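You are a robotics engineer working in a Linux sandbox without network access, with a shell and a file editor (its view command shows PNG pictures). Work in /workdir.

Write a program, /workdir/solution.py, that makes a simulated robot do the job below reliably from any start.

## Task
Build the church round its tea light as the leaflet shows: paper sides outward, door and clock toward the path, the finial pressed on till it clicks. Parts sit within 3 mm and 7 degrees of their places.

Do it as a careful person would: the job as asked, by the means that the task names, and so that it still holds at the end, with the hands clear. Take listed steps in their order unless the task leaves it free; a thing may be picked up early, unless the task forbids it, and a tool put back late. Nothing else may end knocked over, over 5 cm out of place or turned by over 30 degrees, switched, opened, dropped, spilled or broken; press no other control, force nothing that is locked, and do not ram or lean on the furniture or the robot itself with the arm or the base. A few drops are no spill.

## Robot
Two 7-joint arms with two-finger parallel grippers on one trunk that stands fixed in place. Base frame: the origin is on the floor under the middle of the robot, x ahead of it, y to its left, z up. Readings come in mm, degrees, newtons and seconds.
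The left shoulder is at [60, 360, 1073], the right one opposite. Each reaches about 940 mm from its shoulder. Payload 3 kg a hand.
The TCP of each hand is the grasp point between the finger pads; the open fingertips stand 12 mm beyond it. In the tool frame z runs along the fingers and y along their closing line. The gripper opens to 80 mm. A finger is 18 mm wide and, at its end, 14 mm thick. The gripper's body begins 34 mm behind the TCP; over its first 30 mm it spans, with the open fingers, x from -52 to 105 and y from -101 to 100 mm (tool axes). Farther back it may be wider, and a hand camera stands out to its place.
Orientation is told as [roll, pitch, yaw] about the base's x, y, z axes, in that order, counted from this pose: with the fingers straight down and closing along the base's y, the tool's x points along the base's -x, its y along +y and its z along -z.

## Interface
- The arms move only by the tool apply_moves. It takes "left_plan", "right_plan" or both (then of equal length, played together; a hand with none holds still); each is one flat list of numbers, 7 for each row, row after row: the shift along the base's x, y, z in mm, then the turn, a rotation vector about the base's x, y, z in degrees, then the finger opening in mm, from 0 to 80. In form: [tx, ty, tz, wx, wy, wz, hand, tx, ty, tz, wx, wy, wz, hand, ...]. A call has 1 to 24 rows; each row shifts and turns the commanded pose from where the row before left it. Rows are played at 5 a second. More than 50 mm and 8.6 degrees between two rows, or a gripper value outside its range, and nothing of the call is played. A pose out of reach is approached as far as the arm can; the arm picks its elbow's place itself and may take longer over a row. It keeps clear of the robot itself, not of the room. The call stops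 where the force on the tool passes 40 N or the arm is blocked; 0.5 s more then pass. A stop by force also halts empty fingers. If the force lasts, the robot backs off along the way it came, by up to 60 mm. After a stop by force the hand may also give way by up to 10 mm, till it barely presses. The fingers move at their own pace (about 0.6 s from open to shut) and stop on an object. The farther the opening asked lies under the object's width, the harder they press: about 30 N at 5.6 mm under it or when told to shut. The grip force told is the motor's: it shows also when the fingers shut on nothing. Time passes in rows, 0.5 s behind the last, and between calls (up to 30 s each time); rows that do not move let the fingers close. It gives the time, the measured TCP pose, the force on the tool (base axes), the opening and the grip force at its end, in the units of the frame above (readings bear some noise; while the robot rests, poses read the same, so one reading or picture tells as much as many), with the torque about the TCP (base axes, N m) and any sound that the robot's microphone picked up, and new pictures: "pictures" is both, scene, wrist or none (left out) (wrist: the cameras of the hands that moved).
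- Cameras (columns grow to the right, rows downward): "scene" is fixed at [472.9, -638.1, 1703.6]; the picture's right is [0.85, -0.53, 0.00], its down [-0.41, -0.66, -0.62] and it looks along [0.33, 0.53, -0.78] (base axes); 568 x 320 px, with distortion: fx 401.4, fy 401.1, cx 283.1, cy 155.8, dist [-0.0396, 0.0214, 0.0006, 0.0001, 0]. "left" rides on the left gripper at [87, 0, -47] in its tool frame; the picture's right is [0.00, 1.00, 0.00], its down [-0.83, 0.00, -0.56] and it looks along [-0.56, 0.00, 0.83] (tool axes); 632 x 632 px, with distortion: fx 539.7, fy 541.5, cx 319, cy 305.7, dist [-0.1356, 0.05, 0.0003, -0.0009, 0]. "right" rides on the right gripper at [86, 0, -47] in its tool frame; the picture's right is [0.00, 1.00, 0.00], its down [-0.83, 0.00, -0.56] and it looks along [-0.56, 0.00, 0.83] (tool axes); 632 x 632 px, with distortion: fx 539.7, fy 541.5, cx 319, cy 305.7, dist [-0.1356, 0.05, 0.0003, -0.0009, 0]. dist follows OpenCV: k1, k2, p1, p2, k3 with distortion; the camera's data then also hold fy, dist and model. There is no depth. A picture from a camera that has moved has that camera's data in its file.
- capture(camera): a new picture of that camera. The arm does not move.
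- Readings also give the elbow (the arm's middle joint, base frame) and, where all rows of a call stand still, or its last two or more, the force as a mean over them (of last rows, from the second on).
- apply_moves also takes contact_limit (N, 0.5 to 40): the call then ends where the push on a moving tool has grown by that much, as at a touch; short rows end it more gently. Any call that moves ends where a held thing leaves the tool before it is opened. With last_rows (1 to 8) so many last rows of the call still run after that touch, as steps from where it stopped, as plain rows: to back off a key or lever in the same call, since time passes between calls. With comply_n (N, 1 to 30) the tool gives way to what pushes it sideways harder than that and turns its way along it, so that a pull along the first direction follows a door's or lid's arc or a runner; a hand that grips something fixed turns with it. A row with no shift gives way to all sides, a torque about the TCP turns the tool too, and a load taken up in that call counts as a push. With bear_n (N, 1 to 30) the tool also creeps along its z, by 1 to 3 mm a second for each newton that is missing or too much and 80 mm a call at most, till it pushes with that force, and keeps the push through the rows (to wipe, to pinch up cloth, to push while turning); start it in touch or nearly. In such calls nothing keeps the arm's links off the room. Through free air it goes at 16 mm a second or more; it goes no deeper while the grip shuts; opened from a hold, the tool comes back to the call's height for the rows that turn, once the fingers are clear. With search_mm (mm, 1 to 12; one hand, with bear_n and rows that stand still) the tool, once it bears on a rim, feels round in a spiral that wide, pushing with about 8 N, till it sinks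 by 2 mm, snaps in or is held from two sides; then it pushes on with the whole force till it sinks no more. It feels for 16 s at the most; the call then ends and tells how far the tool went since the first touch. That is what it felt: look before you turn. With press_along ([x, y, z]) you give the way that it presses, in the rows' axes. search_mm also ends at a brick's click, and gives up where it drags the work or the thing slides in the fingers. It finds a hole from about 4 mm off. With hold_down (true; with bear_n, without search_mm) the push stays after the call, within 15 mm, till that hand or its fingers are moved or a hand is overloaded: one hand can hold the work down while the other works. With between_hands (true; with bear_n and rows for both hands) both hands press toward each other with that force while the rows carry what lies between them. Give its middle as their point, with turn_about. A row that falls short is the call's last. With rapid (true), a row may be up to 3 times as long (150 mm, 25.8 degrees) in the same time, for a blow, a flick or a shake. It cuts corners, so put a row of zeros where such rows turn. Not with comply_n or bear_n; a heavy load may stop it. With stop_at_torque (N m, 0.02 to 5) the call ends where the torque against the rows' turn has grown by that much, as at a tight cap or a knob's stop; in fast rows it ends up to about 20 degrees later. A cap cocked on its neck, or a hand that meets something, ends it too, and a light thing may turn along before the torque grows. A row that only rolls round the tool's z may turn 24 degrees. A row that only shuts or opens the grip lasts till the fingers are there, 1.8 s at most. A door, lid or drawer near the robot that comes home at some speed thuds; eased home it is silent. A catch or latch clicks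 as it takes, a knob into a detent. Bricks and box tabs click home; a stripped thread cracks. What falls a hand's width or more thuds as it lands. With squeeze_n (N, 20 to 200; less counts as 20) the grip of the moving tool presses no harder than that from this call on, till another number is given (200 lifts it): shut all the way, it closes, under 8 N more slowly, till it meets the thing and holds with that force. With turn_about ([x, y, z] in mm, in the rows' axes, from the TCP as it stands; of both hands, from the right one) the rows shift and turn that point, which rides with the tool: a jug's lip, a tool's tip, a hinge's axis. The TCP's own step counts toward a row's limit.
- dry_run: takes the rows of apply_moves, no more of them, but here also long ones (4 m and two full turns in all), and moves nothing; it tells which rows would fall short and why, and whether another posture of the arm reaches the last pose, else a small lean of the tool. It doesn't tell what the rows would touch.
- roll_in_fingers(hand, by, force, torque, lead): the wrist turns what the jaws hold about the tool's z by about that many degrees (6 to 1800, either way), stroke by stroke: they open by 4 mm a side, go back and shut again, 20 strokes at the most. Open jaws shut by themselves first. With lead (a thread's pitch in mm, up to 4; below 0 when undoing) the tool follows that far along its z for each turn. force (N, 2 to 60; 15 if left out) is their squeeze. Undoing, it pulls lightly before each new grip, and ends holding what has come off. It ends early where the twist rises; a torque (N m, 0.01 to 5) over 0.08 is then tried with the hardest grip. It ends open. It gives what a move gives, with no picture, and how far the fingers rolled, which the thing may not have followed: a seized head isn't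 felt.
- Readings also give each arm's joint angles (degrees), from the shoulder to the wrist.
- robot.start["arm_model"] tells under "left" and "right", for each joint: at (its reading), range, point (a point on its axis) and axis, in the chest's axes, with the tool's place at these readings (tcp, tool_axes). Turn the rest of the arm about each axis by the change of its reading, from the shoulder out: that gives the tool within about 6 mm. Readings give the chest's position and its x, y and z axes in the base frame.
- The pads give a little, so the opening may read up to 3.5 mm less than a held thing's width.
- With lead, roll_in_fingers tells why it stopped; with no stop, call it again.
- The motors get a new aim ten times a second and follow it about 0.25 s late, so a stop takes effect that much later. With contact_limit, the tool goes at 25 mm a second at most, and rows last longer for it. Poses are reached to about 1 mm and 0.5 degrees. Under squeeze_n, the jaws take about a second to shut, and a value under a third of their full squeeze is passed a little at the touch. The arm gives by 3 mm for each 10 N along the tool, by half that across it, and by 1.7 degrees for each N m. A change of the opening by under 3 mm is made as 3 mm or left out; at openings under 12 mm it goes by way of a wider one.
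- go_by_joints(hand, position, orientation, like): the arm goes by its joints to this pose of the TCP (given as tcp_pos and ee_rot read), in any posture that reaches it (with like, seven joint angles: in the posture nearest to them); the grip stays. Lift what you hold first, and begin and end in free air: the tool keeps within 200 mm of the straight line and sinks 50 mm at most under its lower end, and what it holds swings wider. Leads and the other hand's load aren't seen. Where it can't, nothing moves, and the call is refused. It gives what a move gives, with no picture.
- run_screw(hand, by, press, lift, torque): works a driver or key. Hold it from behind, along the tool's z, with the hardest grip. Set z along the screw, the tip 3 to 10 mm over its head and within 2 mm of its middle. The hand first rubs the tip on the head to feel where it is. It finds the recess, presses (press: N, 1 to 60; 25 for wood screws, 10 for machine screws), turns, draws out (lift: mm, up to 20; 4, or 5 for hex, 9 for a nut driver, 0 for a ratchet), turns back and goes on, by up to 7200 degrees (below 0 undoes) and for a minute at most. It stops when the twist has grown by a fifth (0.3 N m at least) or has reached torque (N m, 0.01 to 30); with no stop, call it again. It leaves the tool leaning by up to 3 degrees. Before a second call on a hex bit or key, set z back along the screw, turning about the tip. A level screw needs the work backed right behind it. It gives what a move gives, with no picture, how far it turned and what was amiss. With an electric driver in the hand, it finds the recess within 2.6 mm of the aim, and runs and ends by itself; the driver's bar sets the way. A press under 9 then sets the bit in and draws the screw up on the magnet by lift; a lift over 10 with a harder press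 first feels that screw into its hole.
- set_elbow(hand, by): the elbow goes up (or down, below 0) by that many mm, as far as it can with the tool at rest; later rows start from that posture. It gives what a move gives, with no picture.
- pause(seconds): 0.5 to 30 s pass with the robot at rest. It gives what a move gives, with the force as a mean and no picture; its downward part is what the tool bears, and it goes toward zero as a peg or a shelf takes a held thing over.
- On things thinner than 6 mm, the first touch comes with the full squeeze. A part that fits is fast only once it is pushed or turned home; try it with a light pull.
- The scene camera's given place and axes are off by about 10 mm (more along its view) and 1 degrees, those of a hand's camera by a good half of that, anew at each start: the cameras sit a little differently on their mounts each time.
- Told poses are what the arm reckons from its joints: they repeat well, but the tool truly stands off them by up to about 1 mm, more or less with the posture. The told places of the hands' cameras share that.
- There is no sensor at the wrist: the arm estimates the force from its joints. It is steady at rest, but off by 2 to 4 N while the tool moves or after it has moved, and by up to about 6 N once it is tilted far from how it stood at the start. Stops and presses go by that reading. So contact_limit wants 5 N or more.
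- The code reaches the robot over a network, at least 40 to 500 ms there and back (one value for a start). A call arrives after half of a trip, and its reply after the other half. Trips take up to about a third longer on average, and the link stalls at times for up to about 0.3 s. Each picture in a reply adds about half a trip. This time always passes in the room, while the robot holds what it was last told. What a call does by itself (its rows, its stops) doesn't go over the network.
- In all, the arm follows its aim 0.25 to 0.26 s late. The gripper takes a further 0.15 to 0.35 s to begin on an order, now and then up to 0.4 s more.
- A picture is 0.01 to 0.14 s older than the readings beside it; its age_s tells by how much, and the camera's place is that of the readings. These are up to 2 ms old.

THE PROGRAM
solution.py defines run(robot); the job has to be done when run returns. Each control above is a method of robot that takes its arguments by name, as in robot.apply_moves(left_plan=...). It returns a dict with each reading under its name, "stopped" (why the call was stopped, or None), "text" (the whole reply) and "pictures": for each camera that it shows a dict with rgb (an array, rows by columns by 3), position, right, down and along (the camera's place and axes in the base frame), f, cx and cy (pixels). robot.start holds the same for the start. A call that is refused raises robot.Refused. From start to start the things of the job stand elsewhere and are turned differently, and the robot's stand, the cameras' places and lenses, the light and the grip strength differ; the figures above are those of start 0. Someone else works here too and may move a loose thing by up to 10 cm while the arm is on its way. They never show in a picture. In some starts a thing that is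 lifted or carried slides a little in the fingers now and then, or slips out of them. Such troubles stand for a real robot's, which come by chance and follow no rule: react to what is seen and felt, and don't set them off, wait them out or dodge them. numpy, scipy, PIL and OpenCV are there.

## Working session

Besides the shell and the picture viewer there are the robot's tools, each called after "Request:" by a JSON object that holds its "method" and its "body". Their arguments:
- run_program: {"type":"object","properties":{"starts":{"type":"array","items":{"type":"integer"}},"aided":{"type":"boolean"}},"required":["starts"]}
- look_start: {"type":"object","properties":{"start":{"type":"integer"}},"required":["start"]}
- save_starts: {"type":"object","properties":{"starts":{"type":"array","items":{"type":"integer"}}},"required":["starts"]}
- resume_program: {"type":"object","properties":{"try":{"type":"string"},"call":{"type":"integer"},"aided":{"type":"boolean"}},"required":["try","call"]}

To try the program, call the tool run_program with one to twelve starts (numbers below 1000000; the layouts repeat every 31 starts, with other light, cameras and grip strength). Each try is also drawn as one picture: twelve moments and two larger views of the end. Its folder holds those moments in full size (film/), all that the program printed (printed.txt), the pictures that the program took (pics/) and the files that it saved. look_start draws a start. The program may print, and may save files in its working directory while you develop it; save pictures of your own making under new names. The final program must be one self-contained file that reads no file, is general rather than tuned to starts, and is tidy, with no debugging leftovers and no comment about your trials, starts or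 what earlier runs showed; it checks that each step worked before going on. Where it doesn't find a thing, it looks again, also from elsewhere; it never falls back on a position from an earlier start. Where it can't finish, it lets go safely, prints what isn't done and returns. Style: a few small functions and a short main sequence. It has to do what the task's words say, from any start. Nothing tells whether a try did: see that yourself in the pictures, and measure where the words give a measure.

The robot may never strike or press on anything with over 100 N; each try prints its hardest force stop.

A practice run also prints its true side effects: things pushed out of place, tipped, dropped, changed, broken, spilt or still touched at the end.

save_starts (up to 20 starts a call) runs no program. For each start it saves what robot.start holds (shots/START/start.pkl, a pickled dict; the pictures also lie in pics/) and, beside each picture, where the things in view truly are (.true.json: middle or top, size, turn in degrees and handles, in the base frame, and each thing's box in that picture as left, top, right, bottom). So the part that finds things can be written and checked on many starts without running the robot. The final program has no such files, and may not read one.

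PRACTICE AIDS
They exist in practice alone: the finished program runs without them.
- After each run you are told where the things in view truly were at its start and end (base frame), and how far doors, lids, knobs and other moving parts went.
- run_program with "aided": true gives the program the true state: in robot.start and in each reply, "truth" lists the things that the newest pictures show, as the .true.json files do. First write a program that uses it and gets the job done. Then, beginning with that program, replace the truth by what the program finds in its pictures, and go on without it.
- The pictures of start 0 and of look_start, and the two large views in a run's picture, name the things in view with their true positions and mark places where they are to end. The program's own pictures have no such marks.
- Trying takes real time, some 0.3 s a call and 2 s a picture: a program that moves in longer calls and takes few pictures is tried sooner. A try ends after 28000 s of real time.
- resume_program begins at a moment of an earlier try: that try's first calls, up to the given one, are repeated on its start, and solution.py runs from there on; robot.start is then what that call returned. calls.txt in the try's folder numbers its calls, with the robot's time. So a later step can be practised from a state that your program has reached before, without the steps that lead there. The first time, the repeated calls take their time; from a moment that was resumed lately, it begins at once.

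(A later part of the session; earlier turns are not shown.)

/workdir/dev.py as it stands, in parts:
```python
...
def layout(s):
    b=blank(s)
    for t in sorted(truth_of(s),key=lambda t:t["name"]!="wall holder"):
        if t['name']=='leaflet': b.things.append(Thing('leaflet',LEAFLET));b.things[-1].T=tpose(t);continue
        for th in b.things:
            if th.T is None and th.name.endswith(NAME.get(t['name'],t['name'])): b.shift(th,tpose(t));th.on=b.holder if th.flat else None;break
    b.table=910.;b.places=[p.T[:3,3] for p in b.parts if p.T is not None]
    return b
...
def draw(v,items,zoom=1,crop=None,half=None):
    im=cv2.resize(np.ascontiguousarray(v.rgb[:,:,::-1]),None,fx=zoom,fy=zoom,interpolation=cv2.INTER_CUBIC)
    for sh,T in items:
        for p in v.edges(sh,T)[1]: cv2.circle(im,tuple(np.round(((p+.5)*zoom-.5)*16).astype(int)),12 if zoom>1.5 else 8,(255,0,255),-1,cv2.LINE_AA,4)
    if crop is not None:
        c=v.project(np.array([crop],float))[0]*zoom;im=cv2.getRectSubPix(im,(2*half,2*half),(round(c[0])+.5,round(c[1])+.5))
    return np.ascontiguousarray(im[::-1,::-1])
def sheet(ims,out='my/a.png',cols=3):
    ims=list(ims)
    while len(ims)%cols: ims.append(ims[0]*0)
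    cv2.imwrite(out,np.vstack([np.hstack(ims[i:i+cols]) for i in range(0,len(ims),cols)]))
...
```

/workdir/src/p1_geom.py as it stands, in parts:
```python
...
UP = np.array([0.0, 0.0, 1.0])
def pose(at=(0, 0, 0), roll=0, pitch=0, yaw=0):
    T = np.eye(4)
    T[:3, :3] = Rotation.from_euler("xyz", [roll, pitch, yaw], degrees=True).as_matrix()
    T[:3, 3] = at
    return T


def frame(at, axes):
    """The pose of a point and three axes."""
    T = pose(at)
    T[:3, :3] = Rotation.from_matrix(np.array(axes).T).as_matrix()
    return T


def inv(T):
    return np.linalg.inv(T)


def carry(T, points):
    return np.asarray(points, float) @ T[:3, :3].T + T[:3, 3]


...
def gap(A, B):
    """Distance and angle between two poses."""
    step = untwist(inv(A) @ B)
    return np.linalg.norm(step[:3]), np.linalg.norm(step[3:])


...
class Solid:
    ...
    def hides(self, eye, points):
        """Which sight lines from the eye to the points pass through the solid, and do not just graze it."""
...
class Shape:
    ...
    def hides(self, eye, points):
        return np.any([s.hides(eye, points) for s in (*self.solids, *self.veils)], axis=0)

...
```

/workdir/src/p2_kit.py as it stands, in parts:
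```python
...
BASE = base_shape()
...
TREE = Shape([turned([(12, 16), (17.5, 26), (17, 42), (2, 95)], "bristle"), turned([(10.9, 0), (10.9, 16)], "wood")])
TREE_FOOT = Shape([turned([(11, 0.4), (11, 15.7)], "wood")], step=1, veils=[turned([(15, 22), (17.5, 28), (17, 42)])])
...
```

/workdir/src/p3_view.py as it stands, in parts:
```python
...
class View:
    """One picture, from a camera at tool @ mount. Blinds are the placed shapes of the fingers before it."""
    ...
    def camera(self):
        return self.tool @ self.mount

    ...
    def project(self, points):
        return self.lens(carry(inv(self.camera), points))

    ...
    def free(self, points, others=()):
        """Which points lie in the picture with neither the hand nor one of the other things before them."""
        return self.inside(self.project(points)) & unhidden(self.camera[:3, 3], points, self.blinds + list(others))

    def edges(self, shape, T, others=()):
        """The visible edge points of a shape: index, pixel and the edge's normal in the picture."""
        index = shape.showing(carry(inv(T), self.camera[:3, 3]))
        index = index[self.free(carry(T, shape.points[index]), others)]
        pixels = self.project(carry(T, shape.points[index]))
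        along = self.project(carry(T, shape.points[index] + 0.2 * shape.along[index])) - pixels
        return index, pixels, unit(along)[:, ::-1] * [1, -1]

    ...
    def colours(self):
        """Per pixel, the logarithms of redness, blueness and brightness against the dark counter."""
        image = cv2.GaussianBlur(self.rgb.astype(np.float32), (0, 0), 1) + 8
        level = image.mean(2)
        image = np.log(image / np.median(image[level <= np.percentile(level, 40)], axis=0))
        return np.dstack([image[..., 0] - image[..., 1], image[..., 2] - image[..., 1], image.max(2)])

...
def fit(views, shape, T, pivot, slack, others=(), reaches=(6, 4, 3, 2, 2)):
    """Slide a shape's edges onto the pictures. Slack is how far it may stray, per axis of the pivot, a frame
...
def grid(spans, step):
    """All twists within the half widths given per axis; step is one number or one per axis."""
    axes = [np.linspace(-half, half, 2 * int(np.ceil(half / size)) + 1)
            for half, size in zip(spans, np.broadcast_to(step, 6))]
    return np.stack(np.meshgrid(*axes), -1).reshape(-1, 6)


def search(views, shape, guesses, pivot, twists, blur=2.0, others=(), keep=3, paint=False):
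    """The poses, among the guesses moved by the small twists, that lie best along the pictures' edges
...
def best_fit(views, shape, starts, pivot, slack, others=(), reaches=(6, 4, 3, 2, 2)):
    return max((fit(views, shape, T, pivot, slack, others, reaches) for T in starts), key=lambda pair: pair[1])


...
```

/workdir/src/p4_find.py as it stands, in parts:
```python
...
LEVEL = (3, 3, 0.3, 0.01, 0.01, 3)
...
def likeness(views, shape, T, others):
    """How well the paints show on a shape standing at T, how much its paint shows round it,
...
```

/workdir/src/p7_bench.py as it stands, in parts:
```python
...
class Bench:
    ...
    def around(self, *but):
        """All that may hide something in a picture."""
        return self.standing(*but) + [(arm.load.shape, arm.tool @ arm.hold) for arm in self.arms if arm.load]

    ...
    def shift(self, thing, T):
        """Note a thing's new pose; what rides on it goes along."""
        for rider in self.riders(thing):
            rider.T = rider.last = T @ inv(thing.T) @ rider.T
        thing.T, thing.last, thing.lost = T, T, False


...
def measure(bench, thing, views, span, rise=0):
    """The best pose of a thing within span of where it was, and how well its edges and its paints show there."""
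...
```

View /workdir/my/b.png

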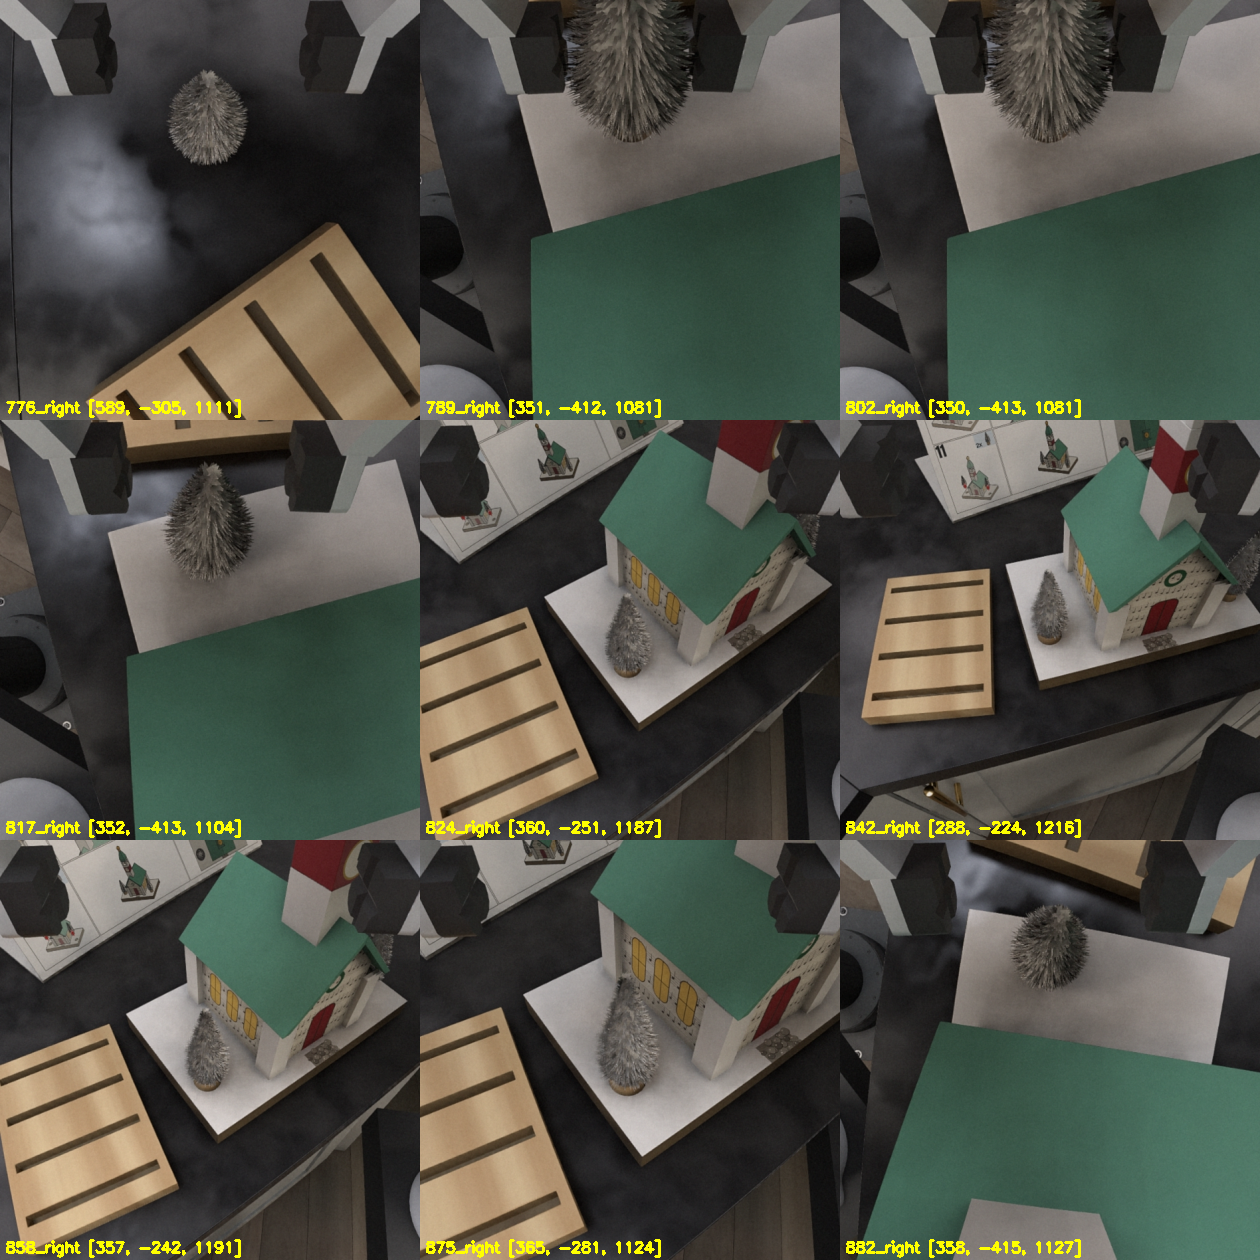

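View /workdir/my/a.png

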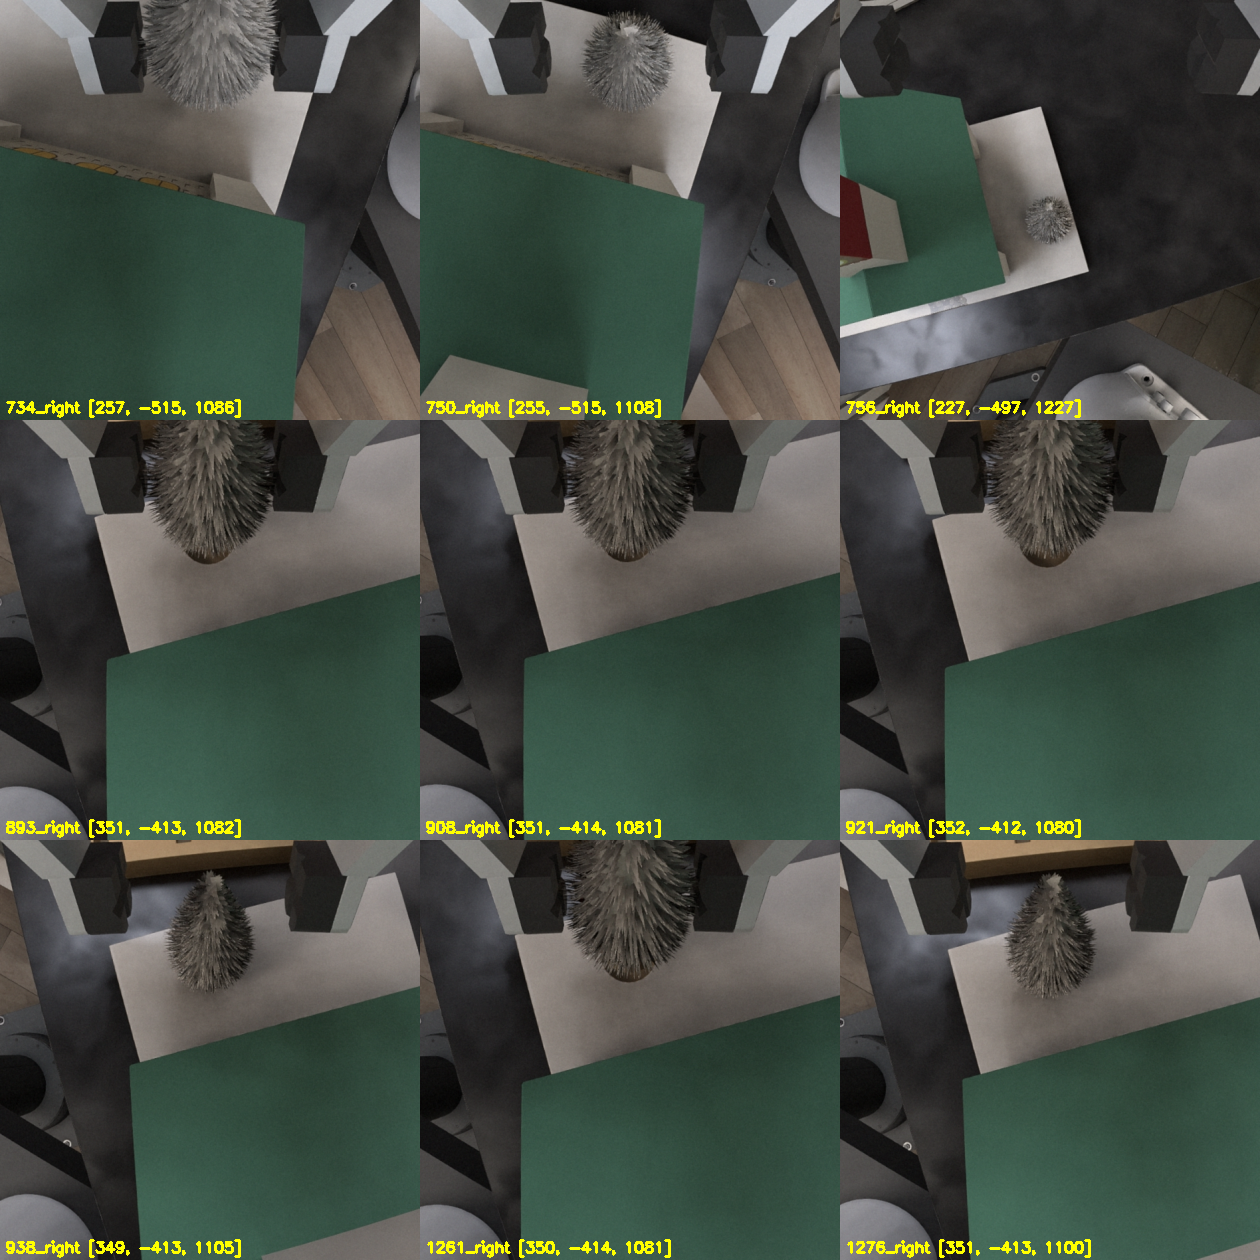

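```bash
cd /workdir && for d in runs/050_*; do echo $d; awk '/plan first tree/{p=1} p' $d/log.txt | grep "plan\|measure\|hold\|rim\|TROUBLE" | sed 's/  */ /g' | tr '\n' '|' | cut -c1-900; echo; done; cat dev.py | head -80; cat x_log.py | head -90
```

```text
runs/050_start14
plan first tree 554 l 0.47 35.0 False| 77 measure 0.85 0.0 [0.6 0. ] | 78 measure 0.0 0.0 [0. 0.] | 79 measure 0.0 0.0 [0. 0.] | 80 measure 0.92 0.93 [0.4 0.1] |plan second tree 608 l 0.57 35.0 False| 83 measure 1.0 0.05 [0.2 0.1] | 84 measure 0.0 0.0 [0. 0.] | 85 measure 0.0 0.0 [0. 0.] | 86 measure 0.94 0.76 [0.6 0.1] | 87 measure 0.88 0.59 [0.8 0.2] | 88 measure 0.89 0.93 [0.3 0.2] |

runs/050_start15
plan first tree 480 l 1.47 35.0 False| 62 measure 0.62 0.0 [1.5 0.2] | 63 measure 0.0 0.0 [0. 0.] | 64 measure 0.0 0.0 [0. 0.] | 65 measure 0.92 0.94 [1.4 0. ] |plan second tree 532 l 0.53 35.0 False| 68 hold 0.79 [ 0.3 -0.5 1. ] | 69 measure 0.95 0.13 [0.3 0.1] | 70 measure 0.74 0.77 [0.8 0. ] | 71 measure 0.85 0.6 [0.8 0.1] | 72 measure 0.9 0.95 [1.8 0.1] |

runs/050_start16

runs/050_start17
plan first tree 577 l 2.05 35.0 False|TROUBLE first tree 599 it slipped out of the fingers|plan first tree 625 l 2.06 35.0 False| 77 measure 1.0 0.7 [1.4 0. ] | 78 measure 0.0 0.0 [0. 0.] | 79 measure 0.0 0.0 [0. 0.] | 80 measure 0.93 0.94 [1. 0.1] |plan second tree 671 l 0.77 40.0 False| 83 hold 0.83 [ 1. -0.7 -0.9] | 84 measure 0.94 0.05 [0.3 0. ] | 85 measure 0.57 0.51 [0.8 0.2] | 86 measure 0.95 0.49 [8.3 0.1] | 87 measure 0.88 0.9 [1.5 0.2] | 88 measure 0.85 0.61 [1.2 0.2] | 89 measure 0.97 0.92 [1.8 0. ] |

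runs/050_start18
plan first tree 463 l 0.46 35.0 False| 68 measure 0.69 0.0 [0.5 0.2] | 69 measure 0.0 0.0 [0. 0.] | 70 measure 0.0 0.0 [0. 0.] | 71 measure 0.92 0.93 [0.7 0. ] |plan second tree 514 l 0.57 35.0 False| 74 measure 1.0 0.0 [0.4 0.1] | 75 measure 0.0 0.0 [0. 0.] | 76 measure 0.0 0.0 [0. 0.] | 77 measure 1.0 0.8 [0.7 0.1] | 78 measure 0.9 0.62 [0.7 0.1] | 79 measure 0.97 0.96 [0.6 0.2] |

runs/050_start2
plan first tree 423 l 0.5 35.0 False| 63 measure 0.98 0.0 [0.5 0.1] | 64 measure 0.0 0.0 [0. 0.] | 65 measure 0.0 0.0 [0. 0.] | 66 measure 0.97 0.93 [1.4 0. ] |plan second tree 477 l 0.7 35.0 False| 69 hold 0.77 [ 0.5 -1.2 0.9] | 70 measure 0.95 0.18 [0.4 0. ] | 71 measure 0.63 0.8 [0.8 0. ] | 72 measure 0.81 0.7 [2.6 0.1] | 73 measure 0.83 0.59 [0.7 0.3] | 74 measure 0.92 0.95 [1.4 0. ] |

runs/050_start20
plan first tree 421 l 0.45 35.0 False| 65 measure 0.79 0.0 [0.8 0.1] | 66 measure 0.0 0.0 [0. 0.] | 67 measure 0.0 0.0 [0. 0.] | 68 measure 0.97 0.91 [0.4 0. ] |plan second tree 475 l 0.57 35.0 False| 71 hold 0.7 [ 0.8 -0.2 -0.3] | 72 measure 0.95 0.13 [0.7 0.1] | 73 measure 0.86 0.68 [1. 0.2] | 74 measure 0.86 0.58 [0.2 0.1] | 75 measure 0.95 0.96 [1.1 0.2] |

runs/050_start22
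plan first tree 410 l 0.47 35.0 False| 65 measure 1.0 0.0 [0.5 0.1] | 66 measure 0.0 0.0 [0. 0.] | 67 measure 0.0 0.0 [0. 0.] | 68 measure 1.0 0.92 [0.4 0.2] |plan second tree 463 l 0.58 35.0 False| 71 hold 0.7 [ 1.8 -1.3 -1.8] | 72 measure 0.96 0.15 [0.7 0. ] | 73 measure 0.81 0.79 [1.3 0. ] | 74 measure 0.88 0.62 [0.3 0.1] | 75 measure 0.97 0.94 [0.6 0.2] |

import pickle,glob,json,sys,time
import numpy as np, cv2
for f in sorted(glob.glob('/workdir/src/p*.py')): exec(open(f).read(),globals())
np.set_printoptions(precision=2,suppress=True,linewidth=180)
LOG=[]
def note(*a,**k): LOG.append((a[:2],k))
def keep(*a,**k): pass
class R: pass
NAME={'battery tea light':'tea light','church roof':'roof','snowy tree':'tree','church base':'base'}
def tpose(t):
    if t['name']=='finial' and t['tilt']>20: return pose(list(t['centre'][:2])+[919],pitch=t['tilt'],yaw=t['yaw'])@pose((0,0,-15))
    T=pose(list(t['centre'][:2])+[t['foot_top_z'][0]],yaw=t['yaw'])
    return T@pose((0,-96,0)) if t['name']=='leaflet' else T
def truth_of(s):
    out=[]
    for f in glob.glob(f'/workdir/shots/{s%31}/pics/*.true.json'):
        d=json.load(open(f));d=d if isinstance(d,list) else d['things']
        out+=[t for t in d if 'size' in t and 'yaw' in t and not any(o['name']==t['name'] and o['centre']==t['centre'] for o in out)]
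    return out
def blank(s):
    r=R();r.start=pickle.load(open(f'/workdir/shots/{s%31}/start.pkl','rb'));b=Bench(r)
    for a in b.arms: a.calibrated=not(s%31==19 and a.name=='left')
    return b
def layout(s):
    b=blank(s)
    for t in sorted(truth_of(s),key=lambda t:t["name"]!="wall holder"):
        if t['name']=='leaflet': b.things.append(Thing('leaflet',LEAFLET));b.things[-1].T=tpose(t);continue
        for th in b.things:
            if th.T is None and th.name.endswith(NAME.get(t['name'],t['name'])): b.shift(th,tpose(t));th.on=b.holder if th.flat else None;break
    b.table=910.;b.places=[p.T[:3,3] for p in b.parts if p.T is not None]
    return b
def restore(s,k):
    b=blank(s)
    for t,(n,T) in zip(b.things,k['things']):
        if T is not None: b.shift(t,T)
    b.table=b.base.T[2,3]
    for t in b.parts:
        if t.T is not None: t.on=b.base if gap(t.T,b.base.T@t.seat)[0]<8 else b.holder if t.flat else None
    return b
def kview(k,fingers=True):
    return View(k['pic'],k['vtool'],k['mount'],[(hand_shape(round(k['opening']),False),k['tool'])] if fingers else [])
def draw(v,items,zoom=1,crop=None,half=None):
    im=cv2.resize(np.ascontiguousarray(v.rgb[:,:,::-1]),None,fx=zoom,fy=zoom,interpolation=cv2.INTER_CUBIC)
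    for sh,T in items:
        for p in v.edges(sh,T)[1]: cv2.circle(im,tuple(np.round(((p+.5)*zoom-.5)*16).astype(int)),12 if zoom>1.5 else 8,(255,0,255),-1,cv2.LINE_AA,4)
    if crop is not None:
        c=v.project(np.array([crop],float))[0]*zoom;im=cv2.getRectSubPix(im,(2*half,2*half),(round(c[0])+.5,round(c[1])+.5))
    return np.ascontiguousarray(im[::-1,::-1])
def sheet(ims,out='my/a.png',cols=3):
    ims=list(ims)
    while len(ims)%cols: ims.append(ims[0]*0)
    cv2.imwrite(out,np.vstack([np.hstack(ims[i:i+cols]) for i in range(0,len(ims),cols)]))
def mounts_of(d):
    import re
    r=R();r.start=pickle.load(open(f'/workdir/runs/{d}/tape.pkl','rb'));b=Bench(r);nom={a.name:a.mount.copy() for a in b.arms};cal=dict(nom)
    xs=[np.array(re.search(r'\[(.*?)\]',l).group(1).split(),float)[:6] for l in open(f'/workdir/runs/{d}/log.txt') if l.split()[:1]==['mount']]
    for x,h in zip(xs,('left','left','right','right')): cal[h]=cal[h]@twist(x)
    return b,nom,cal
import sys,pickle,time,traceback
sys.stdout=open('log.txt','w',buffering=1)
np.set_printoptions(precision=1,suppress=True,linewidth=200)
LIMIT=[time.process_time()+520];NOTES=[];KEPT=[];LAST={}
def keep(when,arm,view,bench,thing=None):
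    thing=thing or arm.load
    KEPT.append(dict(when=when,name=thing.name,n=len(NOTES),pic=dict(rgb=view.rgb,f=view.focal[0],fy=view.focal[1],cx=view.centre[0],cy=view.centre[1],dist=view.dist),vtool=view.tool,mount=view.mount.copy(),
        tool=arm.tool,hold=arm.hold,opening=arm.opening,arm=arm.name,truth=LAST.get('truth'),things=[(t.name,None if t.T is None else t.T.copy()) for t in bench.things]))
    if when in('hover','shown'):
        T=arm.tool@arm.hold;sh=arm.load.shape;m=carry(T,sh.middle)
        c=[t for t in LAST.get('truth',[]) if 'size' in t and abs(t['size'][2]-np.ptp(sh.corners[:,2]))<1.5]
        if c:
            t=min(c,key=lambda t:np.linalg.norm(t['centre']-m))
            if abs(t['centre']-m).max()>2.2 or abs(t['tilt']-lean(T))>1.6: print('  SLID',np.round(t['centre']-m,1),'tilt',t['tilt'],round(lean(T)))
    if when=='placed':
        sh=thing.shape;m=carry(thing.T,sh.middle);c=[t for t in LAST.get('truth',[]) if 'size' in t and abs(t['size'][2]-np.ptp(sh.corners[:,2]))<1.5]
        if c:
            t=min(c,key=lambda t:np.linalg.norm(t['centre']-m))
            if abs(t['centre']-m).max()>2.5 or t['tilt']>2: print('  OFF',np.round(t['centre']-m,1),'tilt',t['tilt'])
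class Logged:
    def __init__(s,r): s.r=r;s.start=r.start;s.Refused=r.Refused;s.f=open('moves.txt','w',buffering=1);s.n=0;s.seen={};s.t=open('tape.pkl','wb');pickle.dump(dict(r.start),s.t)
    def __getattr__(s,k):
        def call(**a):
            if time.process_time()>LIMIT[0]: raise RuntimeError('cpu limit')
            try: r=getattr(s.r,k)(**a)
            except s.Refused: pickle.dump((k,None),s.t);raise
            pickle.dump((k,dict(r)),s.t);s.t.flush();s.n+=1;h=a.get('hand') or a.get('camera') or ('left' if 'left_plan' in a else 'right');LAST['n']=s.n
            print(s.n,k[:5],h,r.get('t'),r.get(h+'_tcp_pos'),r.get(h+'_ee_rot'),r.get(h+'_joint angles'),r.get(h+'_opening'),r.get(h+'_contact_force'),r.get('heard',''),(r['stopped'] or '')[:90],file=s.f)
            if r.get('heard'): print('  HEARD',r['heard'],s.n)
            if 'out of reach' in r['text']: print('  REACH',s.n)
            if r.get('pictures') and r.get('truth'):
                LAST['truth']=r['truth']
                print('   truth',[(t['name'],t['centre'],t['yaw'],t['tilt']) for t in r['truth'] if 'size' in t and 'tilt' in t],file=s.f)
                for t in r['truth']:
                    if 'size' not in t or 'centre' not in t or t['name'] in('window wall','snowy tree','leaflet'): continue
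                    c=np.array(t['centre']);o=s.seen.get(t['name']);inhand=any(np.linalg.norm(c-r[g+'_tcp_pos'])<70 and r[g+'_grip_force']>8 for g in('left','right'))
                    if o is not None and not inhand and np.linalg.norm(o-c)>7: print('  MOVED',t['name'],o,c,'tilt',t.get('tilt'),'call',s.n)
                    s.seen[t['name']]=None if inhand else c
            return r
        return call
def fmt(b): return b if isinstance(b,(str,bool)) else np.round(b,1) if np.ndim(b) else round(float(b),2)
def note(kind,name,views=(),shape=None,T=None,others=(),**k):
    if kind=='CRASH':
        if not k['why'].startswith('Trouble'): print('CRASH',traceback.format_exc()[-700:])
    elif kind in('plan','replan','TROUBLE','push'): print(kind,name,LAST.get('n'),*[fmt(b) for b in k.values()])
    elif kind not in('base','cal','tips','seek','identify','painted') or (k.get('share',1)<.6 and kind!='base'): print(' ',len(NOTES) if views else '',kind,*[fmt(b) for b in k.values()],name if kind=='seek' else '')
    for v in views if T is not None else ():
        px=v.edges(shape,T,others)[1]
        im=cv2.resize(np.ascontiguousarray(v.rgb[:,:,::-1]),None,fx=1.5,fy=1.5,interpolation=cv2.INTER_CUBIC)
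        for p in px: cv2.circle(im,tuple(np.round(((p+.5)*1.5-.5)*16).astype(int)),14,(255,0,255),-1,cv2.LINE_AA,4)
        cv2.imwrite(f'n{len(NOTES):03d}_{kind}_{name.replace(" ","_")}.jpg',im[::-1,::-1]);NOTES.append(0)
plain_run=run
def run(robot):
    t0=time.process_time()
    try: plain_run(Logged(robot))
    except Exception: print('CRASH',traceback.format_exc()[-700:])
    print('cpu',round(time.process_time()-t0))
    pickle.dump(KEPT,open('kept.pkl','wb'))

plain_plan=plan_carry;CASES=[]
def plan_carry(bench,thing):
    if thing.T is not None and lean(thing.T)>8 and thing.shape is not FINIAL or thing.misses:
        CASES.append(dict(name=thing.name,things=[(t.name,None if t.T is None else t.T.copy()) for t in bench.things],places=bench.places));pickle.dump(CASES,open('cases.pkl','wb'))
    return plain_plan(bench,thing)
```

```bash
cd /workdir && cat > t40.py <<'E'
from dev import *
from PIL import Image
def load(d,n):
    f=glob.glob(f'runs/{d}/pics/{n:03d}_*.png')[0];j=json.load(open(f[:-4]+'.json'));j['rgb']=np.array(Image.open(f).convert('RGB'))
    cam=frame(j['position'],[j[k] for k in('right','down','along')])
    return View(j,cam,np.eye(4),[])
if __name__=='__main__':
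    b=layout(19);base=b.base.T;ims=[]
    for n in (763,824,828,842,858,875,945,949,1192):
        v=load('051_start267',n)
        for t in b.parts: b.shift(t,base@t.seat)
        oth=[(t.shape,t.T) for t in b.parts]
        pivot=pose(BASE.middle)
        st=search([v],BASE,[base],pivot,grid((15,15,12,0,0,3),(2,2,3,1,1,1.5)),3,oth)
        T,sh=best_fit([v],BASE,st,pivot,(3,3,3,1,1,1),oth,(8,6,4,3,2,2))
        v.mount=inv(v.tool)@base@inv(T)@v.tool
        tree=b.parts[-2 if n==763 else -1];out=[]
        for span in (0,4):
            T,s,p=measure(b,tree,[v],span,2*span);out+=[round(s,2),round(p,2),np.round((inv(tree.T)@T)[:3,3],1)]
        dots=TREE_FOOT.dots['wood'];dots=carry(T,dots[~TREE_FOOT.hides(carry(inv(T),v.camera[:3,3]),dots)]);dots=dots[v.free(dots,b.around(tree))]
        x,y=np.rint(v.project(dots)).astype(int).T
        print(n,round(sh,2),out,len(dots),np.percentile(v.colours[y,x],[20,50,80],axis=0).T.round(2).tolist())
        ims.append(draw(v,[(TREE_FOOT,T)],4,carry(T,20*UP),150))
    sheet(ims)
E
python3 t40.py; for d in runs/045*; do grep -l "OFF" $d/log.txt; done; grep -H "OFF" runs/04[357]*/log.txt | cut -c1-100
```

```text
763 0.8 [0.92, np.float64(0.84), array([-0.5,  0.3,  0. ]), 0.93, np.float64(0.77), array([2. , 0.3, 2. ])] 229 [[0.13, 0.19, 0.22], [-0.31, -0.27, -0.16], [0.17, 0.33, 0.52]]
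824 0.86 [0.0, np.float64(0.93), array([0., 0., 0.]), 0.0, np.float64(0.93), array([0., 0., 0.])] 92 [[0.09, 0.12, 0.15], [-0.27, -0.23, -0.19], [0.6, 0.83, 0.92]]
828 0.84 [0.0, np.float64(0.83), array([0., 0., 0.]), 0.0, np.float64(0.83), array([0., 0., 0.])] 90 [[0.08, 0.12, 0.14], [-0.26, -0.23, -0.14], [0.78, 0.91, 0.97]]
842 0.81 [0.0, np.float64(0.87), array([0., 0., 0.]), 0.0, np.float64(0.87), array([0., 0., 0.])] 125 [[0.1, 0.14, 0.16], [-0.28, -0.23, -0.16], [0.52, 0.78, 0.9]]
858 0.87 [0.0, np.float64(0.92), array([0., 0., 0.]), 0.0, np.float64(0.92), array([0., 0., 0.])] 96 [[0.1, 0.12, 0.15], [-0.29, -0.24, -0.17], [0.56, 0.83, 0.92]]
875 0.82 [0.0, np.float64(0.91), array([0., 0., 0.]), 0.0, np.float64(0.91), array([0., 0., 0.])] 95 [[0.11, 0.14, 0.17], [-0.29, -0.23, -0.18], [0.65, 0.97, 1.07]]
945 0.85 [0.0, np.float64(0.85), array([0., 0., 0.]), 0.0, np.float64(0.85), array([0., 0., 0.])] 92 [[0.08, 0.11, 0.15], [-0.26, -0.21, -0.15], [0.67, 0.78, 0.85]]
949 0.86 [0.0, np.float64(0.8), array([0., 0., 0.]), 0.0, np.float64(0.8), array([0., 0., 0.])] 90 [[0.08, 0.12, 0.16], [-0.26, -0.21, -0.14], [0.74, 0.85, 0.92]]
1192 0.87 [0.0, np.float64(0.85), array([0., 0., 0.]), 0.0, np.float64(0.85), array([0., 0., 0.])] 92 [[0.08, 0.12, 0.15], [-0.28, -0.22, -0.15], [0.69, 0.75, 0.87]]
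runs/043_start243/log.txt:  OFF [-0.5 -2.5  0.8] tilt 0
runs/043_start243/log.txt:  OFF [-1.8 -2.7  0.2] tilt 0grep: runs/045_start252/log.txt: No such file or directory
grep: runs/045_start253/log.txt: No such file or directory
grep: runs/045_start254/log.txt: No such file or directory
grep: runs/045_start255/log.txt: No such file or directory
grep: runs/045_start256/log.txt: No such file or directory
grep: runs/045_start257/log.txt: No such file or directory
grep: runs/045_start258/log.txt: No such file or directory
grep: runs/045_start259/log.txt: No such file or directory
grep: runs/045_start260/log.txt: No such file or directory
grep: runs/045_start261/log.txt: No such file or directory
```

View /workdir/my/a.png

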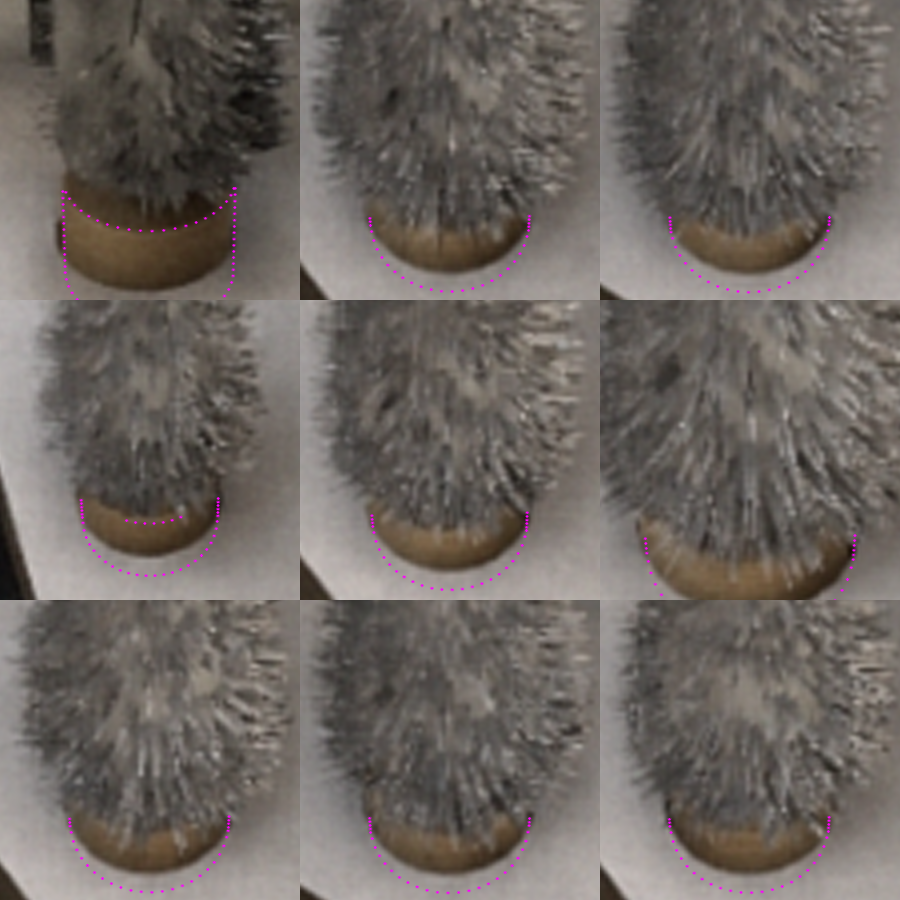

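```bash
cd /workdir && diff <(sed -n '/^def measure/,$p' bak/src_045/p7_bench.py) <(sed -n '/^def measure/,$p' src/p7_bench.py); grep -n "TREE" bak/src_045/p2_kit.py; ls t3*.py t2*.py; grep -l "045_start" t*.py; for s in 252 253 254 255 256 257 258 259 260 261; do echo $s $(tail -1 runs/045_start$s/calls.txt) $(cat runs/045_start$s/printed.txt | head -c 100); done; sed -n '/^class Solid/,$p' src/p1_geom.py
```

```text
3c3
<     shape, pivot, others = thing.shape, level_pivot(thing.shape, thing.T), bench.around(thing)
---
>     shape, pivot, others = thing.gauge, level_pivot(thing.gauge, thing.T), bench.around(thing)
8c8
<     T, share = best_fit(views, shape, [thing.T] + starts, pivot, (3, 3, 0.3, 0.01, 0.01, 3), others)
---
>     T, share = best_fit(views, shape, [thing.T] + starts, pivot, LEVEL, others)
35c35,36
<                 if share + paint > 1.1 and gap(T, thing.T)[0] < 3.5:
---
>                 seen.append((share + paint - 0.4 * (thing.shape is TREE), T))
>                 if seen[-1][0] > 1.1 and gap(T, thing.T)[0] < 3.5:
37d37
<                 seen.append((share + paint, T))
59:TREE = Shape([turned([(12, 16), (17.5, 26), (17, 42), (2, 95)], "bristle"), turned([(10.9, 0), (10.9, 16)], "wood")])
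t2.py
t20.py
t21.py
t22.py
t23.py
t24.py
t25.py
t26.py
t27.py
t28.py
t29.py
t3.py
t30.py
t31.py
t32.py
t33.py
t34.py
t35.py
t36.py
t23.py
252 556 941.6 s go_by_joints
253 528 958.8 s go_by_joints
254 757 1718.8 s go_by_joints Not done: roof, clock block, belfry, spire, finial, first tree, second tree (roof: the roof is nowhe
255 583 883.5 s go_by_joints
256 664 1081.7 s go_by_joints
257 617 1148.9 s go_by_joints
258 656 1042.2 s go_by_joints
259 545 968.4 s go_by_joints
260 620 1809.4 s go_by_joints Not done: red door gable, roof, clock block, belfry, spire, finial, first tree, second tree (red doo
261 623 939.6 s go_by_joints
class Solid:
    """A convex solid: its planes, and its edges with the normals of the faces that meet there."""

    def __init__(self, points, paint=None):
        hull = ConvexHull(np.asarray(points, float))
        self.paint = paint
        self.corners = hull.points[hull.vertices]
        self.triangles = hull.points[hull.simplices]
        self.normals = hull.equations[:, :3]
        self.planes = np.unique(hull.equations.round(5) + 0.0, axis=0)
        self.middle = (self.corners.min(0) + self.corners.max(0)) / 2
        self.radius = np.linalg.norm(self.corners - self.middle, axis=1).max()
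        self.edges = [(*hull.points[np.delete(hull.simplices[i], k)], self.normals[i], self.normals[j])
                      for i, row in enumerate(hull.neighbors) for k, j in enumerate(row)
                      if i < j and self.normals[i] @ self.normals[j] < 0.99999]

    def distance(self, points):
        return (points @ self.planes[:, :3].T + self.planes[:, 3]).max(1)

    def hides(self, eye, points):
        """Which sight lines from the eye to the points pass through the solid, and do not just graze it."""
        rays = points - eye
        near = np.linalg.norm(np.cross(unit(rays), self.middle - eye), axis=1) < self.radius
        start = self.planes[:, :3] @ eye + self.planes[:, 3] + 0.15
        rate = rays[near] @ self.planes[:, :3].T
        cross = -start / np.where(abs(rate) < 1e-9, 1e-9, rate)
        enter = np.where(rate < -1e-9, cross, 0).max(1, initial=0)
        leave = np.where(rate > -1e-9, cross, 1).min(1, initial=1)
        near[near] = enter < leave
        return near


@functools.lru_cache(None)
def skin(solid, step):
    """Points spread over a solid's faces."""
    points = []
    for corners in solid.triangles:
        count = int(np.linalg.norm(corners - np.roll(corners, 1, 0), axis=1).max() / step * 1.5) + 1
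        shares = [(i, j, count - i - j) for i in range(count + 1) for j in range(count + 1 - i)]
        points.append(np.array(shares) @ corners / count)
    points = np.vstack([solid.corners] + points)
    return points[np.unique(np.floor(points / step + 0.5), axis=0, return_index=True)[1]]


def skins(solids, step):
    return np.vstack([skin(solid, step) for solid in solids])


class Shape:
    """Solids and flat outlines, with points spread along all their edges. Marks are solids that repaint the skin;
    veils are solids that only hide it."""

    def __init__(self, solids, outlines=(), marks=(), step=2.0, veils=()):
        self.solids, self.outlines, self.marks, self.step, self.veils = solids, outlines, marks, step, veils
        self.paint = solids[0].paint
        self.corners = np.vstack([s.corners for s in solids])
        self.middle = (self.corners.min(0) + self.corners.max(0)) / 2
        edges = [e for s in solids for e in s.edges]
        edges += [(a, b, n, n) for line, n in outlines for a, b in zip(line, np.roll(line, -1, 0))]
        rows = []
        for a, b, left, right in edges:
            count = max(1, int(np.linalg.norm(b - a) / step))
            rows += [(a + (b - a) * (i + 0.5) / count, unit(b - a), left, right) for i in range(count)]
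        self.points, self.along, self.left, self.right = np.array(rows, float).transpose(1, 0, 2)
        bend = (self.left * self.right).sum(1)
        self.sharp = (bend < 0.85) | (bend > 0.99999)

    def dots(self):
        """Points on the skin, by paint."""
        points = skins(self.solids, 1.5 * self.step)
        paints = np.array([s.paint for s in self.solids for _ in skin(s, 1.5 * self.step)], object)
        for mark in self.marks:
            paints[mark.distance(points) < 0] = mark.paint
        return {paint: points[paints == paint] for paint in dict.fromkeys(paints) if paint}

    def bearing(self, placed):
        """This shape joined with the bare solids of shapes placed in its frame."""
        solids = [Solid(carry(T, solid.corners)) for shape, T in placed for solid in shape.solids]
        return Shape(self.solids + solids, self.outlines, self.marks, self.step) if solids else self

    def hides(self, eye, points):
        return np.any([s.hides(eye, points) for s in (*self.solids, *self.veils)], axis=0)

    def showing(self, eye):
        """Indices of the edge points that an eye, given in the shape's frame, can see."""
        sight = unit(eye - self.points)
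        left, right = (self.left * sight).sum(1), (self.right * sight).sum(1)
        index = np.flatnonzero((left * right < 0) | (self.sharp & (np.minimum(left, right) > 0.1)))
        return index[~self.hides(eye, self.points[index])]


def unhidden(eye, points, placed):
    """Which points an eye sees with none of the placed shapes before them."""
    clear = np.ones(len(points), bool)
    for shape, T in placed:
        back = inv(T)
        clear[clear] = ~shape.hides(carry(back, eye), carry(back, points[clear]))
    return clear


def square(x, y, z, at=(0, 0)):
    return [(at[0] + i * x, at[1] + j * y, z) for i, j in ((-1, -1), (1, -1), (1, 1), (-1, 1))]


def circle(radius, z, at=(0, 0), count=24):
    angles = np.arange(count) * 2 * np.pi / count
    return [(at[0] + radius * np.cos(a), at[1] + radius * np.sin(a), z) for a in angles]


def box(x, y, z, paint=None):
    return Solid([(i, j, k) for i in x for j in y for k in z], paint)


def turned(profile, paint=None):
    return Solid([p for radius, z in profile for p in circle(radius, z)], paint)


def slab(outline, y, paint=None):
    return Solid([(x, j, z) for x, z in outline for j in y], paint)


def oblong(half, low, high):
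    return [(-half, low), (half, low), (half, high), (-half, high)]


def dial(radius, z):
    return [(x, z + y) for x, y, _ in circle(radius, 0)]
```

```bash
cd /workdir && cat t23.py | head -40; for s in 256 257 258 261; do echo $s; python3 - <<E
import glob,json,os
fs=sorted(glob.glob('runs/045_start$s/pics/*.json'),key=lambda f:int(os.path.basename(f).split('_')[0]))[-22:]
print(' | '.join(os.path.basename(f)[:-5].replace('_right','r').replace('_left','l')+' '+','.join(str(int(x)) for x in json.load(open(f))['position']) for f in fs))
E
done
```

```text
from dev import *
b,nom,cal=mounts_of("047_start261")
def pic(n,opening):
    f=glob.glob(f'runs/045_start261/pics/{n:03d}_*.png')[0];j=json.load(open(f[:-4]+'.json'));j['rgb']=cv2.imread(f)[...,::-1];h=f.split('_')[-1][:-4]
    tool=frame(j['position'],[j[k] for k in('right','down','along')])@inv(nom[h])
    return View(j,tool,cal[h],[(hand_shape(opening,False),tool)])
if __name__=='__main__':
    g=grips(36,48,(-35,),out=3)[0];ims=[]
    for n in (592,608,625,647):
        v=pic(n,35);T=v.tool@inv(g.pose);print(n,T[:3,3],lean(T));ims.append(draw(v,[(TREE,T),(BASE,pose((652,-32,910),yaw=-90))],1.5,carry(T,(0,0,15)),210))
    v=pic(640,80);tool=b.arms[1].chain.forward(posture_of(b.arms[1],SHOW)[None])[0][0];T=tool@inv(g.pose);ims.append(draw(v,[(TREE,T),(hand_shape(35,False),tool)],2,carry(T,(0,0,45)),210))
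    v=pic(663,44);T=pose((622,66,923));ims.append(draw(v,[(TREE,T)],2,carry(T,(0,0,45)),210))
    sheet(ims)
256
475r 863,-458,1060 | 486r 698,-116,1216 | 502r 699,-116,1235 | 509r 671,-361,1076 | 523r 739,-30,1272 | 538r 739,-31,1291 | 548r 754,-425,1044 | 561r 725,-77,1158 | 583r 723,-74,1173 | 591r 476,-30,1353 | 598l 530,222,1109 | 608r 667,291,1112 | 624r 682,-90,1081 | 637r 682,-90,1079 | 656r 682,-92,1102 | 665l 896,439,1142 | 672l 780,412,1011 | 685l 719,164,982 | 702l 718,163,1002 | 709l 521,209,1105 | 714l 475,-31,1353 | 717l 483,-204,1105
257
450r 686,-173,1236 | 457r 656,-362,1077 | 470r 728,-87,1272 | 485r 727,-87,1291 | 492r 637,-349,1064 | 504r 723,-152,1173 | 526r 724,-153,1191 | 533r 788,31,1326 | 541l 711,258,1108 | 547l 720,296,1012 | 563l 778,98,1012 | 569l 672,111,1128 | 578r 751,-23,1131 | 591r 671,-147,1082 | 606r 670,-147,1102 | 617l 861,164,1142 | 624l 758,221,1012 | 637l 706,107,982 | 653l 705,107,1005 | 660l 510,153,1103 | 665l 463,-87,1350 | 669l 473,-262,1104
258
472r 585,-226,1063 | 486r 679,-85,1173 | 488r 679,-85,1203 | 491r 673,-78,1162 | 513r 674,-79,1181 | 521l 529,261,1109 | 527l 598,310,1111 | 540l 640,-94,1081 | 555l 641,-94,1078 | 571l 641,-96,1077 | 592r 447,-289,1319 | 598l 646,-86,1082 | 615l 647,-85,1107 | 622l 678,347,1109 | 631l 828,386,1110 | 647l 610,27,1080 | 662l 612,27,1078 | 676r 447,-288,1319 | 682l 612,29,1086 | 697l 612,29,1108 | 703l 405,-32,1351 | 707l 413,-206,1104
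261
422r 667,-33,1291 | 431r 703,-447,1063 | 442r 679,-84,1174 | 465r 677,-83,1191 | 473l 547,315,1109 | 479l 616,353,1110 | 491l 640,-94,1082 | 508l 641,-95,1081 | 523l 639,-97,1081 | 544r 446,-289,1318 | 550l 643,-90,1083 | 566l 644,-90,1103 | 573l 730,229,1109 | 579l 749,254,1012 | 592l 647,163,982 | 608l 646,164,980 | 625l 646,161,980 | 640r 451,-289,1319 | 647l 647,163,984 | 663l 451,208,1104 | 668l 405,-32,1351 | 672l 413,-205,1104
```

```bash
cd /workdir && cat > t41.py <<'E'
from t40 import *
def view_on_base(d,n,b):
    v=load(d,n);base=b.base.T;oth=[(t.shape,t.T) for t in b.parts];pivot=pose(BASE.middle)
    st=search([v],BASE,[base],pivot,grid((15,15,12,0,0,3),(2,2,3,1,1,1.5)),3,oth)
    T,sh=best_fit([v],BASE,st,pivot,(3,3,3,1,1,1),oth,(8,6,4,3,2,2))
    v.mount=inv(v.tool)@base@inv(T)@v.tool
    return v,sh
def built(s):
    b=layout(s)
    for t in b.parts: b.shift(t,b.base.T@t.seat)
    return b
def stats(b,v,tree):
    T=tree.T;o=b.around(tree)
    f=measure(b,tree,[v],0,0);l=likeness([v],TREE,T,o);T2,sh=fit([v],TREE,T,pose(TREE.middle),LEVEL,o)
    return f'foot {f[1]:.2f} {f[2]:.2f} d{gap(f[0],T)[0]:.1f} n{len(v.edges(TREE_FOOT,T,o)[0])} whole sh {sh:.2f} paint {l[0]:.2f} halo {l[1]:.2f} sight {l[2]:.2f}'
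if __name__=='__main__':
    ims=[]
    for d,s,ns in (('051_start267',267,((763,0),(824,1),(828,1),(842,1),(945,1),(1192,1))),('045_start261',261,((663,1),(672,0))),('045_start256',256,((709,1),(717,0))),('045_start257',257,((660,1),(669,0)))):
        b=built(s)
        for n,k in ns:
            v,sh=view_on_base(d,n,b);tree=b.parts[-2+k]
            print(s,n,round(sh,2),stats(b,v,tree))
            ims.append(draw(v,[(TREE,tree.T)],1.5,carry(tree.T,45*UP),150))
    sheet(ims,cols=4)
E
python3 t41.py
```

```text
267 763 0.8 foot 0.92 0.84 d0.6 n38 whole sh 0.52 paint 0.56 halo 0.00 sight 0.91
267 824 0.86 foot 0.00 0.93 d0.0 n0 whole sh 0.64 paint 0.93 halo 0.00 sight 0.92
267 828 0.84 foot 0.00 0.83 d0.0 n0 whole sh 0.71 paint 0.93 halo 0.00 sight 0.92
267 842 0.81 foot 0.00 0.87 d0.0 n7 whole sh 0.63 paint 0.88 halo 0.00 sight 0.91
267 945 0.85 foot 0.00 0.85 d0.0 n0 whole sh 0.63 paint 0.93 halo 0.00 sight 0.92
267 1192 0.87 foot 0.00 0.85 d0.0 n0 whole sh 0.66 paint 0.94 halo 0.00 sight 0.92
261 663 0.82 foot 0.42 0.82 d0.7 n36 whole sh 0.58 paint 0.65 halo 0.00 sight 0.91
261 672 0.82 foot 0.94 0.97 d0.7 n36 whole sh 0.59 paint 0.83 halo 0.46 sight 0.91
256 709 0.85 foot 0.89 0.87 d1.1 n38 whole sh 0.59 paint 0.81 halo 0.00 sight 0.91
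256 717 0.87 foot 0.94 0.93 d1.0 n36 whole sh 0.58 paint 0.82 halo 0.48 sight 0.91
257 660 0.84 foot 1.00 0.85 d1.2 n38 whole sh 0.66 paint 0.84 halo 0.00 sight 0.91
257 669 0.85 foot 0.97 0.97 d1.2 n38 whole sh 0.52 paint 0.83 halo 0.45 sight 0.91
```

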